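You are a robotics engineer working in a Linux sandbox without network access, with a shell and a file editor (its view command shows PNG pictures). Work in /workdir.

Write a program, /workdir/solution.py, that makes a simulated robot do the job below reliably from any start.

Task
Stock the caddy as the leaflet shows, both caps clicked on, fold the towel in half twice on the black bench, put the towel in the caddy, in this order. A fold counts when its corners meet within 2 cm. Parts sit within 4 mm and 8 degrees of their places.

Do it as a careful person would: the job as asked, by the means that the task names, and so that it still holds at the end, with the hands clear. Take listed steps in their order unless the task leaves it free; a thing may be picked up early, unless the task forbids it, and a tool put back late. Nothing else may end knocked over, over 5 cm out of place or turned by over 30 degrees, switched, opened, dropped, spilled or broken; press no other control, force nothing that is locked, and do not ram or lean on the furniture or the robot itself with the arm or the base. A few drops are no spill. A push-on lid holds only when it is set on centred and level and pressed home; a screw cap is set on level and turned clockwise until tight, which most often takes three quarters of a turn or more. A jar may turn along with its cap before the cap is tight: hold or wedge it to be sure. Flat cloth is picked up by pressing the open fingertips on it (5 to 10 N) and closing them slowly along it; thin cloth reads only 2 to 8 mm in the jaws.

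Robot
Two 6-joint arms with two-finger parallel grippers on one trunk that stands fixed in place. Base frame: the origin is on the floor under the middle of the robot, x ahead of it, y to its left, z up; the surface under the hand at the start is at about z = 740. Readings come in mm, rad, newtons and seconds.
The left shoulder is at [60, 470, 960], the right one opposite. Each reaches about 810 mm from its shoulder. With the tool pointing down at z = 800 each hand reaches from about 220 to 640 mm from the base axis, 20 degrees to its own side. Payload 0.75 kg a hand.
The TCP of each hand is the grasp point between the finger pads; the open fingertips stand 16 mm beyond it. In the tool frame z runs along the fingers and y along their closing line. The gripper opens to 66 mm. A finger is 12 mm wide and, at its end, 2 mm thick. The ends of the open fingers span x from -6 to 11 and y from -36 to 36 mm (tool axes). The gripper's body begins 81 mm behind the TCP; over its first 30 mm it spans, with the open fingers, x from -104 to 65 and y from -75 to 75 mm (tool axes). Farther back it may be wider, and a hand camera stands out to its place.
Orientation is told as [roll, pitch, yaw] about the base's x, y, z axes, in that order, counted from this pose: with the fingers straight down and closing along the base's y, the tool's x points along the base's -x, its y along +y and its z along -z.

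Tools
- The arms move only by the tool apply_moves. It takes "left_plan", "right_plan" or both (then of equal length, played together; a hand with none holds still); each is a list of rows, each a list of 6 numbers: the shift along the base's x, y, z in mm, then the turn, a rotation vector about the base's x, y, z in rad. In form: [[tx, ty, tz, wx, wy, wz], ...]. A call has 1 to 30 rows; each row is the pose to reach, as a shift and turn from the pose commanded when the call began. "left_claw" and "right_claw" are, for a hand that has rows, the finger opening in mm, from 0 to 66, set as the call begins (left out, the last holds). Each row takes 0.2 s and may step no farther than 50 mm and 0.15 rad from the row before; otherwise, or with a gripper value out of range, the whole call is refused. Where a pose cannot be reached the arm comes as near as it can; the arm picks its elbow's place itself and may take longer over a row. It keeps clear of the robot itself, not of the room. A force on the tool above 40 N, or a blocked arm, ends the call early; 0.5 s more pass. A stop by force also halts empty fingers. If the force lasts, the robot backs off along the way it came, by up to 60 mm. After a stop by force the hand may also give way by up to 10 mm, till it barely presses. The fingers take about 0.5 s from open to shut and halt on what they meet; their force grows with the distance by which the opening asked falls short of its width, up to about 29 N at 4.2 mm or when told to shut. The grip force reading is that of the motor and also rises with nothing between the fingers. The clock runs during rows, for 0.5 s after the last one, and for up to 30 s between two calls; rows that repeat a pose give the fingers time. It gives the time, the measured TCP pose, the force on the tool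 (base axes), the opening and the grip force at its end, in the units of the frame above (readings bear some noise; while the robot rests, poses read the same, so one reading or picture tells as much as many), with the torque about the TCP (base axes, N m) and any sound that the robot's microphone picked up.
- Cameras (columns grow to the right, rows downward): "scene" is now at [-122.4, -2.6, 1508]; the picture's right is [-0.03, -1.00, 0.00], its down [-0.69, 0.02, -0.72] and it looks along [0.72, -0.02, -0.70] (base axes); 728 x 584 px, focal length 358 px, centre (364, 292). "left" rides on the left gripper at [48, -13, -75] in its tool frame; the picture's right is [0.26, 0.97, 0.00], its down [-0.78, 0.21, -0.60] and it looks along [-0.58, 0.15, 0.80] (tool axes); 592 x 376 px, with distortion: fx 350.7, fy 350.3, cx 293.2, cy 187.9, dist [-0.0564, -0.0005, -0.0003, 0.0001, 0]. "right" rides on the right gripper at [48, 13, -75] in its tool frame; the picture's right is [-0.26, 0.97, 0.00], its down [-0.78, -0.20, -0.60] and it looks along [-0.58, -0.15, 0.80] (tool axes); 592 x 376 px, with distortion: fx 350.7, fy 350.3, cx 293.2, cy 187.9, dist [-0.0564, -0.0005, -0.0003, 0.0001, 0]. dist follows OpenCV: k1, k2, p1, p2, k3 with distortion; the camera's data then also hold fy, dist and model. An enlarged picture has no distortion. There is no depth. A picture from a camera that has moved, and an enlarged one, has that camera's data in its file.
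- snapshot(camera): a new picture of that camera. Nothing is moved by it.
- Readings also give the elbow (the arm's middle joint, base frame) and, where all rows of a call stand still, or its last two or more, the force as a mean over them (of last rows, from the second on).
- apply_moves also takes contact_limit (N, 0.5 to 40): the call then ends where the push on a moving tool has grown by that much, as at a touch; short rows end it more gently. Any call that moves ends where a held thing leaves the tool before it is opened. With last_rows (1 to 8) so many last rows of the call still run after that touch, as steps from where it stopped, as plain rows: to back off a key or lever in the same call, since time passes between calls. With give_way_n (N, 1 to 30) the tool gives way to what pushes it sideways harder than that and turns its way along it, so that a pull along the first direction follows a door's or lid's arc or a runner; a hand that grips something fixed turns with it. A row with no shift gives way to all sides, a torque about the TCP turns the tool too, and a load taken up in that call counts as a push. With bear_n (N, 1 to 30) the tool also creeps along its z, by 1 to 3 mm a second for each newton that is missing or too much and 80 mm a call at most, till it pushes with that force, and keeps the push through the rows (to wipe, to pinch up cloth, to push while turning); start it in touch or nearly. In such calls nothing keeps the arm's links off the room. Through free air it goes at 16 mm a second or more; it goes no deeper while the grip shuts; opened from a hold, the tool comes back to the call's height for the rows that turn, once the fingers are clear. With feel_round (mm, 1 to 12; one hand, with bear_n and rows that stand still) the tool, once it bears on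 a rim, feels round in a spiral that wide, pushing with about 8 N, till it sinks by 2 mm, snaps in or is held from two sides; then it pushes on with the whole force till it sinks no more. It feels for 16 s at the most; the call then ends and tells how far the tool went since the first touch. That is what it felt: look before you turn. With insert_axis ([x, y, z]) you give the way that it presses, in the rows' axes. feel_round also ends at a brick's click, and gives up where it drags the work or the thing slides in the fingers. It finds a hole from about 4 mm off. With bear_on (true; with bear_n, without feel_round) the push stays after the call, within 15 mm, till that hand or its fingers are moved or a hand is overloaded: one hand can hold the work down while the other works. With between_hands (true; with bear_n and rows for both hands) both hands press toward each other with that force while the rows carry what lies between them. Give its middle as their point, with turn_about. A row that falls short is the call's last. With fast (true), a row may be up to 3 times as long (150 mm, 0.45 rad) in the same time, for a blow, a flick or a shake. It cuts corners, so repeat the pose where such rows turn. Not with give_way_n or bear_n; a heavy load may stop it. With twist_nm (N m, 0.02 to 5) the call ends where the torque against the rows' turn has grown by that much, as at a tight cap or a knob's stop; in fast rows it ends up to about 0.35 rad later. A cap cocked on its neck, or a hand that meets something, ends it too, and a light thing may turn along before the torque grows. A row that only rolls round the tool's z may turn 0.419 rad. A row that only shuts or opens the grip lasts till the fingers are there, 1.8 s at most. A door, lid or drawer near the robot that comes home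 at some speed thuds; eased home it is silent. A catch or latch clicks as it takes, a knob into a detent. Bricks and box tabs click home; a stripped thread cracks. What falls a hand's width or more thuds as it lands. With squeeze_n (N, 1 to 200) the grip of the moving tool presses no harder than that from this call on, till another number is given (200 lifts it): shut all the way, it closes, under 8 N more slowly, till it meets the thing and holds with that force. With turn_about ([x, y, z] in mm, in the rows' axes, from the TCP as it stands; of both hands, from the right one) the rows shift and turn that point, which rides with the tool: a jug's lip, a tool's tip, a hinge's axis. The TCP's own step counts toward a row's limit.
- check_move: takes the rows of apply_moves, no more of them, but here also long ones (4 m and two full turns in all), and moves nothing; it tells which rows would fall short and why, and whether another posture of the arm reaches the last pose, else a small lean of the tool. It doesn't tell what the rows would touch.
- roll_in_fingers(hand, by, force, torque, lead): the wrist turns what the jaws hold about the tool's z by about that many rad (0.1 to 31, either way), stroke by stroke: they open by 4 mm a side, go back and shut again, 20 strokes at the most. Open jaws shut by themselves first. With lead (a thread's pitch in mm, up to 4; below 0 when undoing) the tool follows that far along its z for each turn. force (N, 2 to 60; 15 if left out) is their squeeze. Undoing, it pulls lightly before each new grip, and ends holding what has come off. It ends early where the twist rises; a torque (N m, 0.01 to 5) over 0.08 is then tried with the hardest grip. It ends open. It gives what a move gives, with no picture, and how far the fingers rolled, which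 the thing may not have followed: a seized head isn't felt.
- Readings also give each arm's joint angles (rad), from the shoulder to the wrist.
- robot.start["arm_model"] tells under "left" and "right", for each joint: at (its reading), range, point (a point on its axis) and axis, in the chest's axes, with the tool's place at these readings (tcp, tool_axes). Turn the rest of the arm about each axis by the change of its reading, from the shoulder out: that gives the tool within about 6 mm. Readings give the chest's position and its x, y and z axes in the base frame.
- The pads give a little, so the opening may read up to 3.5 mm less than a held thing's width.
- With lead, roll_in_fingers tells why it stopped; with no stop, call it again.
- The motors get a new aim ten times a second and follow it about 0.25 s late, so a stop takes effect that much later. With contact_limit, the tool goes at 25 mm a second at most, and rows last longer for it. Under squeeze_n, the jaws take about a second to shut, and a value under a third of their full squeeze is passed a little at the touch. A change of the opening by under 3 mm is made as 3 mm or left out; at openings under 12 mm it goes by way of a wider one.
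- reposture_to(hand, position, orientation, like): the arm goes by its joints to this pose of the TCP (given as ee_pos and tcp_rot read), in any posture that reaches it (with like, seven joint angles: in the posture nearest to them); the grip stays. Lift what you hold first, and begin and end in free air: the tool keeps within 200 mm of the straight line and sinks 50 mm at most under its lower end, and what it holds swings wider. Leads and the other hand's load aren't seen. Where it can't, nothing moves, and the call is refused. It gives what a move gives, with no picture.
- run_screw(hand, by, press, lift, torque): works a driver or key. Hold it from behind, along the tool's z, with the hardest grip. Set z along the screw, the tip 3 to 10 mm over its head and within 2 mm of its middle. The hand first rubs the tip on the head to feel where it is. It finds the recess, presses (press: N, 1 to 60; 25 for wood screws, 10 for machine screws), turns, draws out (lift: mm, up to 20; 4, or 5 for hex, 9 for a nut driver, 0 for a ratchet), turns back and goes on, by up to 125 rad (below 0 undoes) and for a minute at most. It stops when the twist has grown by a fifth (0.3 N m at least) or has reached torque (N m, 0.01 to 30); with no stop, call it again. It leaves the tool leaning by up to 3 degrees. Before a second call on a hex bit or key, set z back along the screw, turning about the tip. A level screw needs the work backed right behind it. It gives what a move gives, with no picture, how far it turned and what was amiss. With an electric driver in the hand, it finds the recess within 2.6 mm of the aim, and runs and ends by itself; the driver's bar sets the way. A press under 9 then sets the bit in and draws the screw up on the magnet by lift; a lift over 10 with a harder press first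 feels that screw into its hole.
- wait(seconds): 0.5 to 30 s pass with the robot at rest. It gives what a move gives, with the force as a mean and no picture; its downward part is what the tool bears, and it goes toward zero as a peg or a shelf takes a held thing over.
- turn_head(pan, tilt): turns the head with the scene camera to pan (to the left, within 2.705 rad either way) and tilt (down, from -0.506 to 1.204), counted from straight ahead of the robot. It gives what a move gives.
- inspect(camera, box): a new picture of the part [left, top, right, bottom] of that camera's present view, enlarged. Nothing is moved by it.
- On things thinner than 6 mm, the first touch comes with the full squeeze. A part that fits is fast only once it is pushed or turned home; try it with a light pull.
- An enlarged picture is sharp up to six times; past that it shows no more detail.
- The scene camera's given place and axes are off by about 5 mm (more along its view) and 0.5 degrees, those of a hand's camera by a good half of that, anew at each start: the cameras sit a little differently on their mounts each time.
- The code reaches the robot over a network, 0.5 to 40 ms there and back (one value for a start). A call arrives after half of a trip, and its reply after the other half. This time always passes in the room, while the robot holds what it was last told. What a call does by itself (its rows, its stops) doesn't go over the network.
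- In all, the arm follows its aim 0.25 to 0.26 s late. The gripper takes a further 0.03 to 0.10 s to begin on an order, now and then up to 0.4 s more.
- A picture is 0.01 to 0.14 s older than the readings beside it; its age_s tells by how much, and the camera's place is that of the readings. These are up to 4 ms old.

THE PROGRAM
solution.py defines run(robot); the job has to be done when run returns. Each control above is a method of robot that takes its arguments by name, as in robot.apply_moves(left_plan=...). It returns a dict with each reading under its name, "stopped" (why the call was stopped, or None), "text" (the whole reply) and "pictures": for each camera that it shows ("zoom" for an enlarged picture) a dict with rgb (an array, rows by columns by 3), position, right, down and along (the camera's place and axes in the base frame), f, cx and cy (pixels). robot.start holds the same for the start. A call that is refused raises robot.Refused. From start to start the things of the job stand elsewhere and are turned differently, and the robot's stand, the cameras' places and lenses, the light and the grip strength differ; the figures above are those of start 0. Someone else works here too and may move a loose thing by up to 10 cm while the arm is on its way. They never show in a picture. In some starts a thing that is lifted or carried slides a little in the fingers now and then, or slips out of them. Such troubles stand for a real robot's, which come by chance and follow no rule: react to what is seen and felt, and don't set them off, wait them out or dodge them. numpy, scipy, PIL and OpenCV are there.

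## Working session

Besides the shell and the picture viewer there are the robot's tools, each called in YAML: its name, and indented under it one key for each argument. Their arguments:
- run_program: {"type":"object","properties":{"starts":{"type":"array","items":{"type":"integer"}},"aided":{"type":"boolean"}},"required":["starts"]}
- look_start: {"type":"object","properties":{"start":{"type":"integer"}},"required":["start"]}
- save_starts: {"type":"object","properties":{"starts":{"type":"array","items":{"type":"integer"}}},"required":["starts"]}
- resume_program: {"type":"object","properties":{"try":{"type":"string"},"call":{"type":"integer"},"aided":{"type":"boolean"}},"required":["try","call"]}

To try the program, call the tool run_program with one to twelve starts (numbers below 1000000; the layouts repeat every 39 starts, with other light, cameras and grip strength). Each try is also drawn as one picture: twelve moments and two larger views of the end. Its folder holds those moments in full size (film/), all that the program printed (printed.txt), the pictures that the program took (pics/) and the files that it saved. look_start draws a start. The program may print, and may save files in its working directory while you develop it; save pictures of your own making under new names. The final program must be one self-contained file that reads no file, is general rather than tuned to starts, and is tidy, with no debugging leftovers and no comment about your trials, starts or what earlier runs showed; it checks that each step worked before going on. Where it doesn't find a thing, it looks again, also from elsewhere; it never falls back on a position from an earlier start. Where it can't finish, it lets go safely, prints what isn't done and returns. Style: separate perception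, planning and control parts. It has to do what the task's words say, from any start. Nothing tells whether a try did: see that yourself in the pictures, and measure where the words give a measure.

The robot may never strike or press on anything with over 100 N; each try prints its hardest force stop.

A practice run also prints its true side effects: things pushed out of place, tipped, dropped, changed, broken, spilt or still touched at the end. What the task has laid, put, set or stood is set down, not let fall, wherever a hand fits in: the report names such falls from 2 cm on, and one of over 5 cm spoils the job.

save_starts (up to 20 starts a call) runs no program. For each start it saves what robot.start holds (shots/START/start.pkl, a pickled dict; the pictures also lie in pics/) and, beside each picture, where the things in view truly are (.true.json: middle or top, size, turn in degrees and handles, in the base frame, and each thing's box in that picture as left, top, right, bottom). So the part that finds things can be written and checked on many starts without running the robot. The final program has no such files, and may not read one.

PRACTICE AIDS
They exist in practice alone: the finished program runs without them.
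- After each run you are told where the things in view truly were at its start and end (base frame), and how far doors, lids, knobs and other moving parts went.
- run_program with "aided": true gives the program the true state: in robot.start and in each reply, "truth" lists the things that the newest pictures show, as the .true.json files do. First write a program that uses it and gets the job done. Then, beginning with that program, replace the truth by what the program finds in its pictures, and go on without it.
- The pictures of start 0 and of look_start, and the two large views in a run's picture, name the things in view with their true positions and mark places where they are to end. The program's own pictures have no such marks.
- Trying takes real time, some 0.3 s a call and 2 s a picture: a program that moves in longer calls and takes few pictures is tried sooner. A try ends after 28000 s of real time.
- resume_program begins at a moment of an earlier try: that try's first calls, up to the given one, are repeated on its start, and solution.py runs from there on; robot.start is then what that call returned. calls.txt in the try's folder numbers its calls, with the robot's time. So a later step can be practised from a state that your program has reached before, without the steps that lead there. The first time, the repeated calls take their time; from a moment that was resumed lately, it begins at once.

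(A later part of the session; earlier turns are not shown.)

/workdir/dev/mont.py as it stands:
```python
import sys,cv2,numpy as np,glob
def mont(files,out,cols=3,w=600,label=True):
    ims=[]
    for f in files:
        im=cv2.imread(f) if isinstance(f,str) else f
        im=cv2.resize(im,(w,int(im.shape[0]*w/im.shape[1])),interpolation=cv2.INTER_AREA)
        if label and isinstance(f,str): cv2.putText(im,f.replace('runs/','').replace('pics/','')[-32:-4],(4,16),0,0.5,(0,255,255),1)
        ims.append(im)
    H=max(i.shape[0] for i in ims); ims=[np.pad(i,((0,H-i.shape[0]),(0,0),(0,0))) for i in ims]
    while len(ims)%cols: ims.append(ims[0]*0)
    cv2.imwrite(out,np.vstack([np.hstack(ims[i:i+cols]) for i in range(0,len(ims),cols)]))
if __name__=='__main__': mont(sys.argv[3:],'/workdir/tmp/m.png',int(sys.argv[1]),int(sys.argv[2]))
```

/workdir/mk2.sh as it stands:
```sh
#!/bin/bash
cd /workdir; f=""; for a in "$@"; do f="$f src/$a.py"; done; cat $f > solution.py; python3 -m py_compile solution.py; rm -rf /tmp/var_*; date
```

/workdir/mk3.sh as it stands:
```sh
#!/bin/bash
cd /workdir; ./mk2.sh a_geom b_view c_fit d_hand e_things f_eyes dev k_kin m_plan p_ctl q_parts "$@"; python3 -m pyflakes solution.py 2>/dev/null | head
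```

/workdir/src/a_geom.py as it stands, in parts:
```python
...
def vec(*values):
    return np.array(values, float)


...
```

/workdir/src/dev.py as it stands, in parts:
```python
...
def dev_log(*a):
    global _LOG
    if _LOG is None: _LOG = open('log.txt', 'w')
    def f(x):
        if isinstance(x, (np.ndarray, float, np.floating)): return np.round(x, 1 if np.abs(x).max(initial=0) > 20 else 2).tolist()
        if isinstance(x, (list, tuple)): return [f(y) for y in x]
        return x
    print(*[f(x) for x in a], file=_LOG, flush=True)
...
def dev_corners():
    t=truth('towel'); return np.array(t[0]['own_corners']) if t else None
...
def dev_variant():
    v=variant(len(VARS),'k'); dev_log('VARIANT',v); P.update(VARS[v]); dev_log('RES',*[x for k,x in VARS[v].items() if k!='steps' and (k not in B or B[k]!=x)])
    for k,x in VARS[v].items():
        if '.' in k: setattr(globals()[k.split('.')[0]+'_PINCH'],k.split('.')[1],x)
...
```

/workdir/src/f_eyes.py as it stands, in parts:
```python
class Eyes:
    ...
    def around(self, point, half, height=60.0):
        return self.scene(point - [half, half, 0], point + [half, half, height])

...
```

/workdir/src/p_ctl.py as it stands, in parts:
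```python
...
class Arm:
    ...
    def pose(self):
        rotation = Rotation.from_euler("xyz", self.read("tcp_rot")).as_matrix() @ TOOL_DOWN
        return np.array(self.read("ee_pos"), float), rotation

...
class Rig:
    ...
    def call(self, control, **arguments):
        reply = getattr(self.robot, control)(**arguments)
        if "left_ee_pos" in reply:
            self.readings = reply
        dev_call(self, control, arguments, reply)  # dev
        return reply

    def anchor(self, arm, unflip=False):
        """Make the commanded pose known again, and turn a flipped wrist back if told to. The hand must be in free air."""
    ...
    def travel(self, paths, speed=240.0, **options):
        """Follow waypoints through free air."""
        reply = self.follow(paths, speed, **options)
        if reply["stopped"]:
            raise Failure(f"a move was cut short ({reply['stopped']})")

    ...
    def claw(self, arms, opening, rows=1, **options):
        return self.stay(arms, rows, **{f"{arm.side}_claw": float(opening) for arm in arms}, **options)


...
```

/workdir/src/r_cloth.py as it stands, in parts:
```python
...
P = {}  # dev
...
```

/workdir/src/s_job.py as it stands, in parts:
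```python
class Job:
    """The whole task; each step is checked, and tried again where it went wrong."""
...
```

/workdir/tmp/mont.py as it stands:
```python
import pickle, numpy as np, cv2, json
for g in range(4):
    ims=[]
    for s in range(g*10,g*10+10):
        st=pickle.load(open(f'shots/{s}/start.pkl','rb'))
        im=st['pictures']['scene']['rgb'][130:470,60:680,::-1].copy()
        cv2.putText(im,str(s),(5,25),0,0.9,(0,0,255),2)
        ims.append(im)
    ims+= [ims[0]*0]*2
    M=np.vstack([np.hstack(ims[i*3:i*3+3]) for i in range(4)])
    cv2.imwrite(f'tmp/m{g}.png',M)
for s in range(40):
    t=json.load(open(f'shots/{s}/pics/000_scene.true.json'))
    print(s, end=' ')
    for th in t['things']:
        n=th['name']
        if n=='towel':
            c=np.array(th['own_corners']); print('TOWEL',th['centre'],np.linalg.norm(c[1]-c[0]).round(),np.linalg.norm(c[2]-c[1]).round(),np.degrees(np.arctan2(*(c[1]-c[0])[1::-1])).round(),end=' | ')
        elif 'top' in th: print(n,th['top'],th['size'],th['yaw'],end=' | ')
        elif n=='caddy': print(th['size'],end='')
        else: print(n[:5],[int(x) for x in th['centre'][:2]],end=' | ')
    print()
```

View /workdir/tmp/m.png

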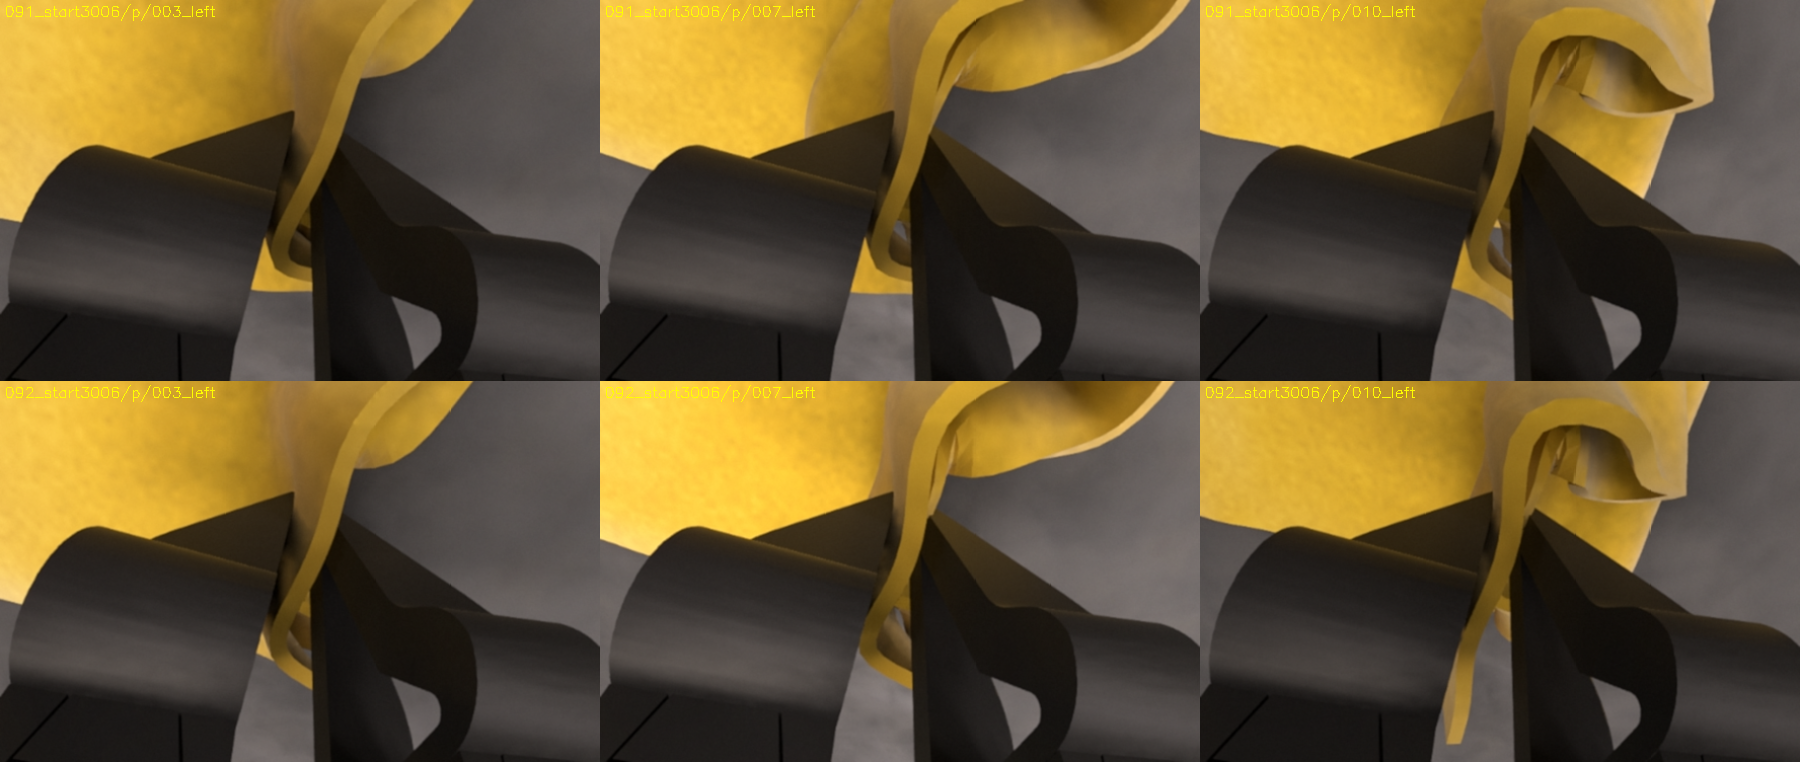

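```bash
cd /workdir && grep -A8 "RES op" runs/090_start3006/log.txt | cut -c1-100; cat > src/x_i.py <<'E'
def run(robot):
    dev_variant()
    job=Job(robot); rig=job.rig; arm=rig.left
    def look(tag):
        job.eyes.around(vec(440,50,740),140,60); rig.call('snapshot',camera='left'); H=dev_corners(); dev_log('RES',tag,(H-H[1])[[0,2,3]],arm.pose()[0],arm.opening)
    look('landed'); rig.anchor(arm)
    p,a=arm.pose()
    for s in P['steps']:
        if np.isscalar(s): rig.claw([arm],s,2)
        else: rig.travel({arm:[(p+vec(*q),a) for q in s]},110)
        look(str(s))
E
cat > src/x_v.py <<'E'
B={}
VARS=[dict(steps=[44,[(-2,-30,0)],[(-3,-42,25)]])]
E
./mk3.sh r_cloth x_v s_job x_i
```

```text
RES op 6.1
 # 19 542.6 repos L [474.0, 322.4, 777.7] F [-0.1, -0.1, -3.5] op 6.1 {'hand': 'left'} 
 # 21 546.8 apply L [447.7, 29.2, 808.0] F [-9.0, 11.3, 1.8] op 6.1  
 # 22 547.6 apply L [447.3, 26.5, 808.2] F [-5.2, 5.8, 0.4] op 6.1  
settled 1 [1.1]
 # 23 548.7 apply L [446.0, 27.5, 785.2] F [-1.1, 3.0, 3.0] op 6.1  
 # 24 549.8 apply L [444.6, 28.2, 782.4] F [-3.5, 4.8, 1.2] op 43.9 {'left_claw': 44.0} 
 # 25 551.4 apply L [441.1, -13.6, 807.3] F [-11.0, 14.3, 0.8] op 43.9  
 # 26 552.7 apply L [441.4, -14.7, 843.2] F [-0.4, 1.1, -4.1] op 60.1 {'left_claw': 60.0} 
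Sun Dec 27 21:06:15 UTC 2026
```

resume_program:
  try: "090_start3006"
  call: 501
  aided: true

```text
start 3006: the program ran to its end; ended at 552 s after 13 calls; force stops 0; side effects: none; picture: runs/093_start3006/film.png
truly, at the start (base frame, mm): round brush middle [304.0, 242.0, 768.0], turned -52.0 degrees; red tape roll middle [310.0, 378.0, 749.0], turned -46.0 degrees; blue tape roll middle [644.0, 268.0, 749.0], turned -20.0 degrees; waste bag roll middle [240.0, 462.0, 770.0], turned 151.0 degrees; peg cap middle [223.0, 308.0, 748.0], turned -29.0 degrees; peg cap middle [552.0, 327.0, 748.0], turned 95.0 degrees; towel middle [369.0, -27.0, 743.0], its own corners [[236.0, 195.0, 743.0], [201.0, -206.0, 743.0], [496.0, -241.0, 743.0], [531.0, 159.0, 743.0]], 100% lying open; black bench top [514.0, -30.0, 740.0], turned 0.0 degrees; caddy top [360.0, -375.0, 744.0], turned -90.0 degrees
truly, at the end (base frame, mm): round brush middle [518.0, -305.0, 780.0], turned -115.0 degrees; red tape roll middle [521.0, -380.0, 779.0], turned -139.0 degrees; blue tape roll middle [522.0, -381.0, 798.0], turned -113.0 degrees; waste bag roll middle [522.0, -450.0, 800.0], turned 31.0 degrees; peg cap middle [523.0, -451.0, 840.0], turned -152.0 degrees; peg cap middle [521.0, -381.0, 818.0], turned -1.0 degrees; towel middle [441.0, 73.0, 752.0], its own corners [[499.0, -23.0, 761.0], [497.0, -24.0, 743.0], [498.0, -32.0, 748.0], [501.0, -34.0, 756.0]], 28% lying open; black bench top [514.0, -30.0, 740.0], turned 0.0 degrees; caddy top [359.0, -380.0, 744.0], turned -89.0 degrees; caddy middle [397.0, -379.0, 790.0], turned -89.0 degrees; leaflet middle [740.0, -407.0, 873.0], turned -91.0 degrees
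```

```bash
cd /workdir && grep "RES" runs/093_start3006/log.txt | cut -c1-200; python3 dev/mont.py 4 460 $(ls runs/093_start3006/p/*zoom.png) $(ls runs/093_start3006/p/*left.png)
```

```text
RES
RES landed [[-21.0, 91.0, 43.0], [1.0, -8.0, 5.0], [8.0, 53.0, 91.0]] [447.4, 26.9, 808.3] 6.1
RES 44 [[2.0, 1.0, 18.0], [1.0, -8.0, 5.0], [4.0, -10.0, 13.0]] [447.5, 26.3, 808.7] 44.3
RES [(-2, -30, 0)] [[2.0, 1.0, 18.0], [1.0, -8.0, 5.0], [4.0, -10.0, 13.0]] [445.1, -4.4, 807.7] 44.3
RES [(-3, -42, 25)] [[2.0, 1.0, 18.0], [1.0, -8.0, 5.0], [4.0, -10.0, 13.0]] [444.2, -15.6, 832.2] 44.3
```

View /workdir/tmp/m.png

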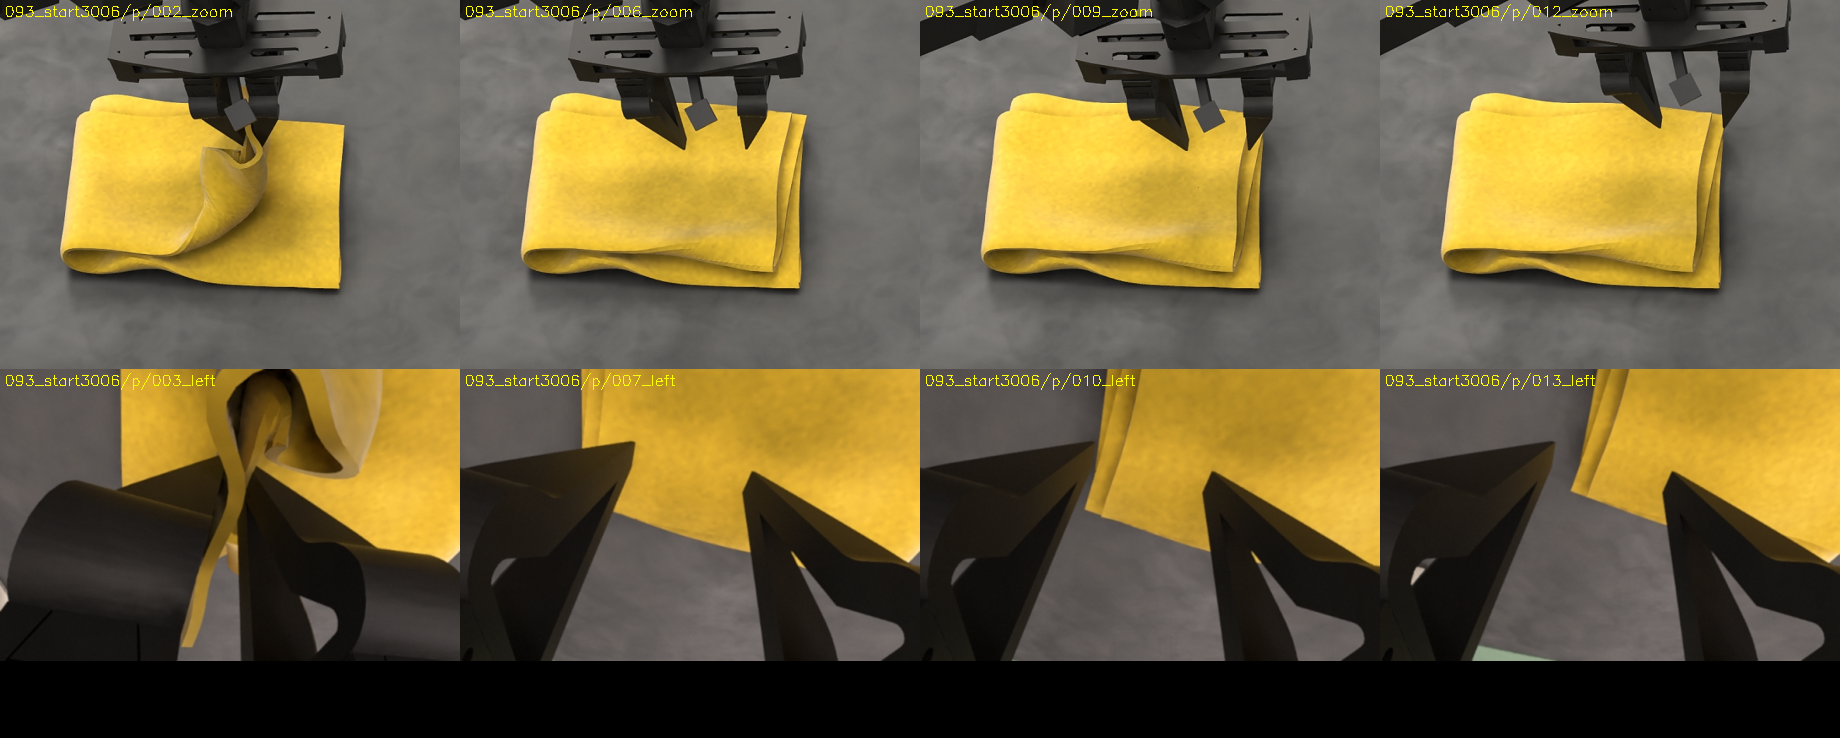

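```bash
cd /workdir && cat > src/x_v.py <<'E'
B={}
VARS=[dict(steps=[[(0,0,22)],44,[(-3,-42,35)]]),dict(steps=[[(0,35,75)],[(0,0,22)],44,[(-3,-42,35)]]),dict(steps=[66,[(0,0,40)]])]
E
rm -rf /tmp/var_k; ./mk3.sh r_cloth x_v s_job x_i
```

```text
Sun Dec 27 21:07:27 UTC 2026
```

resume_program:
  try: "088_start3006"
  call: 495
  aided: true

```text
start 3006: the program ran to its end; ended at 551 s after 13 calls; force stops 0; side effects: none; picture: runs/094_start3006/film.png
truly, at the start (base frame, mm): round brush middle [304.0, 242.0, 768.0], turned -52.0 degrees; red tape roll middle [310.0, 378.0, 749.0], turned -46.0 degrees; blue tape roll middle [644.0, 268.0, 749.0], turned -20.0 degrees; waste bag roll middle [240.0, 462.0, 770.0], turned 151.0 degrees; peg cap middle [223.0, 308.0, 748.0], turned -29.0 degrees; peg cap middle [552.0, 327.0, 748.0], turned 95.0 degrees; towel middle [369.0, -27.0, 743.0], its own corners [[236.0, 195.0, 743.0], [201.0, -206.0, 743.0], [496.0, -241.0, 743.0], [531.0, 159.0, 743.0]], 100% lying open; black bench top [514.0, -30.0, 740.0], turned 0.0 degrees; caddy top [360.0, -375.0, 744.0], turned -90.0 degrees
truly, at the end (base frame, mm): round brush middle [518.0, -305.0, 780.0], turned -115.0 degrees; red tape roll middle [521.0, -380.0, 779.0], turned -139.0 degrees; blue tape roll middle [522.0, -381.0, 798.0], turned -113.0 degrees; waste bag roll middle [522.0, -450.0, 800.0], turned 31.0 degrees; peg cap middle [523.0, -451.0, 840.0], turned -152.0 degrees; peg cap middle [521.0, -381.0, 818.0], turned -1.0 degrees; towel middle [441.0, 71.0, 752.0], its own corners [[498.0, -17.0, 761.0], [498.0, -22.0, 743.0], [498.0, -30.0, 748.0], [485.0, -55.0, 754.0]], 28% lying open; black bench top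 [514.0, -30.0, 740.0], turned 0.0 degrees; caddy top [359.0, -380.0, 744.0], turned -89.0 degrees; caddy middle [397.0, -379.0, 790.0], turned -89.0 degrees; leaflet middle [740.0, -407.0, 873.0], turned -91.0 degrees
```

resume_program:
  try: "088_start3006"
  call: 495
  aided: true

```text
start 3006: the program ran to its end; ended at 553 s after 16 calls; force stops 0; side effects: none; picture: runs/095_start3006/film.png
truly, at the start (base frame, mm): round brush middle [304.0, 242.0, 768.0], turned -52.0 degrees; red tape roll middle [310.0, 378.0, 749.0], turned -46.0 degrees; blue tape roll middle [644.0, 268.0, 749.0], turned -20.0 degrees; waste bag roll middle [240.0, 462.0, 770.0], turned 151.0 degrees; peg cap middle [223.0, 308.0, 748.0], turned -29.0 degrees; peg cap middle [552.0, 327.0, 748.0], turned 95.0 degrees; towel middle [369.0, -27.0, 743.0], its own corners [[236.0, 195.0, 743.0], [201.0, -206.0, 743.0], [496.0, -241.0, 743.0], [531.0, 159.0, 743.0]], 100% lying open; black bench top [514.0, -30.0, 740.0], turned 0.0 degrees; caddy top [360.0, -375.0, 744.0], turned -90.0 degrees
truly, at the end (base frame, mm): round brush middle [518.0, -305.0, 780.0], turned -115.0 degrees; red tape roll middle [521.0, -380.0, 779.0], turned -139.0 degrees; blue tape roll middle [522.0, -381.0, 798.0], turned -113.0 degrees; waste bag roll middle [522.0, -450.0, 800.0], turned 31.0 degrees; peg cap middle [523.0, -451.0, 840.0], turned -152.0 degrees; peg cap middle [521.0, -381.0, 818.0], turned -1.0 degrees; towel middle [441.0, 71.0, 752.0], its own corners [[499.0, -17.0, 762.0], [498.0, -22.0, 743.0], [498.0, -30.0, 748.0], [486.0, -54.0, 753.0]], 28% lying open; black bench top [514.0, -30.0, 740.0], turned 0.0 degrees; caddy top [359.0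, -380.0, 744.0], turned -89.0 degrees; caddy middle [397.0, -379.0, 790.0], turned -89.0 degrees; leaflet middle [740.0, -407.0, 873.0], turned -91.0 degrees
```

```bash
cd /workdir; grep -h "RES\|VARI" runs/09[45]_start3006/log.txt | cut -c1-200
```

```text
VARIANT 0
RES
RES landed [[-17.0, 90.0, 22.0], [0.0, -8.0, 5.0], [2.0, 77.0, 61.0]] [448.2, 29.6, 786.6] 6.1
RES [(0, 0, 22)] [[-24.0, 93.0, 43.0], [0.0, -8.0, 5.0], [3.0, 72.0, 82.0]] [448.0, 29.4, 806.2] 6.1
RES 44 [[1.0, 8.0, 25.0], [0.0, -8.0, 5.0], [3.0, 0.0, 54.0]] [449.2, 28.1, 809.7] 44.3
RES [(-3, -42, 35)] [[0.0, 5.0, 18.0], [0.0, -8.0, 5.0], [-13.0, -33.0, 11.0]] [444.8, -12.3, 820.9] 44.3
VARIANT 1
RES
RES landed [[-17.0, 90.0, 22.0], [0.0, -8.0, 5.0], [2.0, 77.0, 61.0]] [448.2, 29.6, 786.6] 6.1
RES [(0, 35, 75)] [[-28.0, 130.0, 95.0], [0.0, -8.0, 5.0], [2.0, 109.0, 133.0]] [448.0, 64.8, 858.0] 6.1
RES [(0, 0, 22)] [[-24.0, 95.0, 44.0], [0.0, -8.0, 5.0], [6.0, 63.0, 86.0]] [448.3, 30.8, 807.3] 6.1
RES 44 [[2.0, 12.0, 31.0], [0.0, -8.0, 5.0], [3.0, 7.0, 58.0]] [448.8, 29.3, 807.8] 44.3
RES [(-3, -42, 35)] [[1.0, 5.0, 19.0], [0.0, -8.0, 5.0], [-12.0, -32.0, 10.0]] [446.6, -11.5, 820.1] 44.3
```

```bash
cd /workdir && cat dev/f2.py; cat src/b_view.py | head -40; cat src/d_hand.py; ls dev
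```

```text
import sys,re,glob,ast,numpy as np
np.set_printoptions(linewidth=200,suppress=True,precision=2)
def load(runs):
    rows=[]
    for r in sorted(sum([glob.glob(f'/workdir/runs/{n}_*') for n in runs],[])):
        try: L=open(r+'/log.txt').read().split('\n')
        except: continue
        a=[i for i,l in enumerate(L) if l.startswith('RES F1')]; b=[i for i,l in enumerate(L) if l.startswith('RES 2 ')]
        if not a or not b: continue
        S=L[a[0]:b[0]+1]; p=[i for i,l in enumerate(S) if l.startswith('pressed')]
        if not p: continue
        p=p[-1]; g=lambda x:(lambda m:(np.array(ast.literal_eval(m[1])),np.array(ast.literal_eval(m[2])),float(m[3])))(re.search(r'L (\[.*?\]) F (\[.*?\]) op ([\d.]+)',x))
        c=[g(x) for x in S[p-1:p+4] if x.startswith(' #')]
        F1=np.array([ast.literal_eval(x) for x in re.findall(r'\[.*?\]',S[0])]); m=re.match(r'RES 2 (\d+) (.*)',S[-1]); E=np.array(ast.literal_eval(m[2]))
        ed=[float(l.split()[-1]) for l in S if l.startswith('edge left')]
        v=[l for l in L if l.startswith('VARIANT')]
        rows.append(dict(r=r.split('/')[-1].replace('start',''),v=v[0][8:] if v else '',F1=F1,E=E,sp=int(m[1]),st=np.array(ast.literal_eval(S[p][8:])),c=c,ed=ed,n=len([l for l in S if l.startswith('pressed')])))
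    return rows
if __name__=='__main__':
    R=load(sys.argv[1:]); R=[d for d in R if abs(d['F1']).max()<17 and len(d['c'])==4]
    y=np.array([d['E'][0,1]-d['E'][2,1]+d['F1'][0,1] for d in R]); sp=np.array([d['sp'] for d in R])
    print(len(R),'slip hist',np.histogram(y,np.arange(-10,22,2))); print('spread',np.histogram(sp,[0,13,15,17,19,21,23,30,99]))
    E=np.array([d['E'].ravel() for d in R]); print('E mean',E.mean(0),'sd',E.std(0)); F=np.array([d['F1'].ravel() for d in R]); print('F1',F.mean(0),F.std(0))
    X={'op1':[d['c'][1][2] for d in R],'op2':[d['c'][2][2] for d in R],'op3':[d['c'][3][2] for d in R],'sx':[d['st'][0] for d in R],'sy':[d['st'][1] for d in R],'sz':[d['st'][2] for d in R],'dy':[d['c'][2][0][1]-d['c'][0][0][1] for d in R],'dz':[d['c'][2][0][2]-d['c'][0][0][2] for d in R],'Fz':[d['c'][0][1][2] for d in R],'F1x':[d['F1'][0,0] for d in R],'F1y':[d['F1'][0,1] for d in R],'F1xr':[d['F1'][1,0] for d in R],'x':[d['c'][0][0][0] for d in R],'e0':[d['ed'][0] for d in R],'e1':[d['ed'][-1] for d in R]}
    for k,x in X.items(): print(f'{k:5s} {np.mean(x):6.1f} {np.std(x):4.1f} r slip {np.corrcoef(x,y)[0,1]:5.2f}  r top x,y 3rd x,y',np.array([np.corrcoef(x,E[:,j])[0,1] for j in (0,1,4,5)]))
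    for d,s in zip(R,y):
        if d['sp']>=19 or s>4: print(d['r'],d['sp'],s,d['F1'].ravel(),d['E'].ravel(),'op',[c[2] for c in d['c'][1:]],d['st'],'mv',d['c'][2][0]-d['c'][0][0],d['ed'],d['n'])
# ======================================================================
# Perception
# ======================================================================

class View:
    """A picture together with its camera."""

    def __init__(self, picture, balance=(1.0, 1.0, 1.0)):
        self.eye = np.array(picture["position"], float)
        self.axes = turn(turn_of(np.array([picture["right"], picture["down"], picture["along"]], float).T))
        self.focal = vec(picture["f"], picture.get("fy", picture["f"]))
        self.centre = vec(picture["cx"], picture["cy"])
        self.bend = np.array(picture.get("dist", [0.0, 0.0]), float)[:2]
        self.size = np.array(picture["rgb"].shape[1::-1])
        evened = np.minimum(picture["rgb"] * np.float32(balance), np.float32(255 * min(balance)))
        self.rgb = cv2.GaussianBlur(evened, (0, 0), 0.8)
        self.tones = np.sqrt(self.rgb + 4)
        self.hue, self.saturation, self.value = cv2.split(cv2.cvtColor(self.rgb, cv2.COLOR_RGB2HSV))
        self.hidden = np.zeros(self.hue.shape, np.float32)

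    def swell(self, flat):
        square = np.minimum((flat ** 2).sum(-1, keepdims=True), 2.5)
        return 1 + self.bend[0] * square + self.bend[1] * square ** 2

    def project(self, points):
        local = (np.asarray(points, float) - self.eye) @ self.axes
        flat = local[..., :2] / np.maximum(local[..., 2:], 1.0)
        return flat * self.swell(flat) * self.focal + self.centre

    def rays(self, pixels):
        flat = bent = (np.asarray(pixels, float) - self.centre) / self.focal
        for _ in range(4):
            flat = bent / self.swell(flat)
        return np.concatenate([flat, np.ones_like(flat[..., :1])], -1) @ self.axes.T

    def at_level(self, pixels, z):
        """Where the rays through these pixels meet a level plane."""
        rays = self.rays(pixels)
        return self.eye + rays * (z - self.eye[2]) / np.minimum(rays[..., 2:], -1e-3)

def finger_corners(opening, side):
    """A finger's outline in the tool frame, as the hand camera sees it: outer edge, tip, inner edge."""
    corners = np.array([[15.4, 17.8, -20.0], [8.5, 0.5, 16.3], [-1.5, 0.15, 15.3], [-20.8, 5.7, -35.0]])
    return (corners + [0, opening / 2, 0]) * [1, side, 1]


def finger_edges(opening):
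    runs = []
    for side in (-1, 1):
        corners = finger_corners(opening, side)[::side]
        runs += [edge_line(a, b, min(2.6, norm(b - a) / 7))[1:-1] for a, b in zip(corners, corners[1:])]
    return np.vstack(runs)


def find_mount(view, tool, opening):
    """Where the fingers appear in the tool frame: the error of the hand camera's given place."""
    edges, darkness = finger_edges(opening), -2 * np.log(view.value + 10)
    rough, contrast = search_pose(view, edges, tool, (8, 8, 10), 1.3, darkness)
    pose, agreeing, seen = fit_pose(view, lambda eye: edges, rough, vec(48, 0, -75), (5, 4, 3, 3),
                                    [0.005] * 3 + [3.0] * 3, darkness)
    return tool.inverse() @ pose if contrast > 0.6 and agreeing > 0.6 * seen else None


def hide_fingers(view, tool, opening):
    for side in (-1, 1):
        outer, near, far, inner = finger_corners(opening, side)
        wedge = [outer, near, far, inner, inner + [0, 0, -12], inner + [5, 60 * side, -12], outer + [6, 45 * side, 0]]
        pixels = np.int32(view.project(tool(wedge)))
        cv2.fillPoly(view.hidden, [pixels], 1.0)
        cv2.polylines(view.hidden, [pixels], True, 1.0, 9)


def grey_balance(colours):
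    """Gains that take a camera's colour cast out of these colours, most of which are greys."""
    gains = np.median((colours.mean(1, keepdims=True) + 1) / (colours + 1), 0)
    for _ in range(3):
        evened = colours * gains
        greys = colours[(evened.min(1) > 0.8 * evened.max(1)) & (evened.min(1) > 30) & (evened.max(1) < 190)]
        if len(greys) > 20:
            grey = np.median(greys, 0)
            gains = grey.mean() / grey
    return gains


base.py
cad.py
cap2.py
cap3.py
cap4.py
cap5.py
caps.py
common.py
e1.py
e2.py
e3.py
e4.py
e5.py
ed.py
endp.py
f2.py
ff.py
kin.py
lu.py
mont.py
ops.py
picm.py
pics.py
pm.sh
r2.sh
r3.sh
res.sh
ridge.py
ridge2.py
slip.py
slips.py
st.py
st2.py
stage.py
stand.py
stand2.py
step.py
stepm.py
sw.py
sx.py
tw.py
vis.py
```

```bash
cd /workdir && ls runs | tail -5 && cat fin.sh && cat src/x_v.py && wc -l src/*.py
```

```text
091_start3006
092_start3006
093_start3006
094_start3006
095_start3006
#!/bin/bash
# clean build: no dev module, no dev lines
cd /workdir; python3 - <<'P'
import re
out=[]
for n in "a_geom b_view c_fit d_hand e_things f_eyes k_kin m_plan p_ctl q_parts r_cloth s_job".split():
    t=''.join(l for l in open(f'src/{n}.py') if not l.rstrip().endswith('# dev'))
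    out.append(t.strip('\n'))
t='\n\n\n'.join(out)+'\n'
t=re.sub(r'\n{4,}','\n\n\n',t)
assert 'dev_' not in t and 'P[' not in t, [l for l in t.split('\n') if 'dev_' in l or 'P[' in l]
open('solution.py','w').write(t)
P
python3 -m py_compile solution.py; python3 -m pyflakes solution.py 2>/dev/null | head; wc -l solution.py; date
B={}
VARS=[dict(steps=[[(0,0,22)],44,[(-3,-42,35)]]),dict(steps=[[(0,35,75)],[(0,0,22)],44,[(-3,-42,35)]]),dict(steps=[66,[(0,0,40)]])]
    77 src/a_geom.py
    60 src/b_view.py
   194 src/c_fit.py
    44 src/d_hand.py
    90 src/dev.py
   329 src/e_things.py
    74 src/f_eyes.py
    91 src/k_kin.py
   192 src/m_plan.py
    93 src/old_e_things.py
   168 src/old_p_ctl.py
   277 src/old_r_cloth_P.py
   193 src/p_ctl.py
   637 src/q_parts.py
   298 src/r_cloth.py
    73 src/s_job.py
     7 src/x_a.py
    31 src/x_b.py
    73 src/x_c.py
    37 src/x_cap.py
    74 src/x_d.py
    21 src/x_dir.py
    48 src/x_e.py
    29 src/x_f1.py
    44 src/x_fold1.py
    15 src/x_g.py
    10 src/x_h.py
    11 src/x_i.py
     6 src/x_j.py
    25 src/x_k.py
    57 src/x_lib.py
    18 src/x_m.py
    78 src/x_mid.py
     7 src/x_n.py
    21 src/x_p.py
    35 src/x_pinch.py
    49 src/x_pk.py
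    13 src/x_q.py
    14 src/x_r.py
    16 src/x_s.py
    31 src/x_scoop.py
    34 src/x_t.py
     7 src/x_u.py
     2 src/x_v.py
     5 src/x_w.py
  3708 total
```

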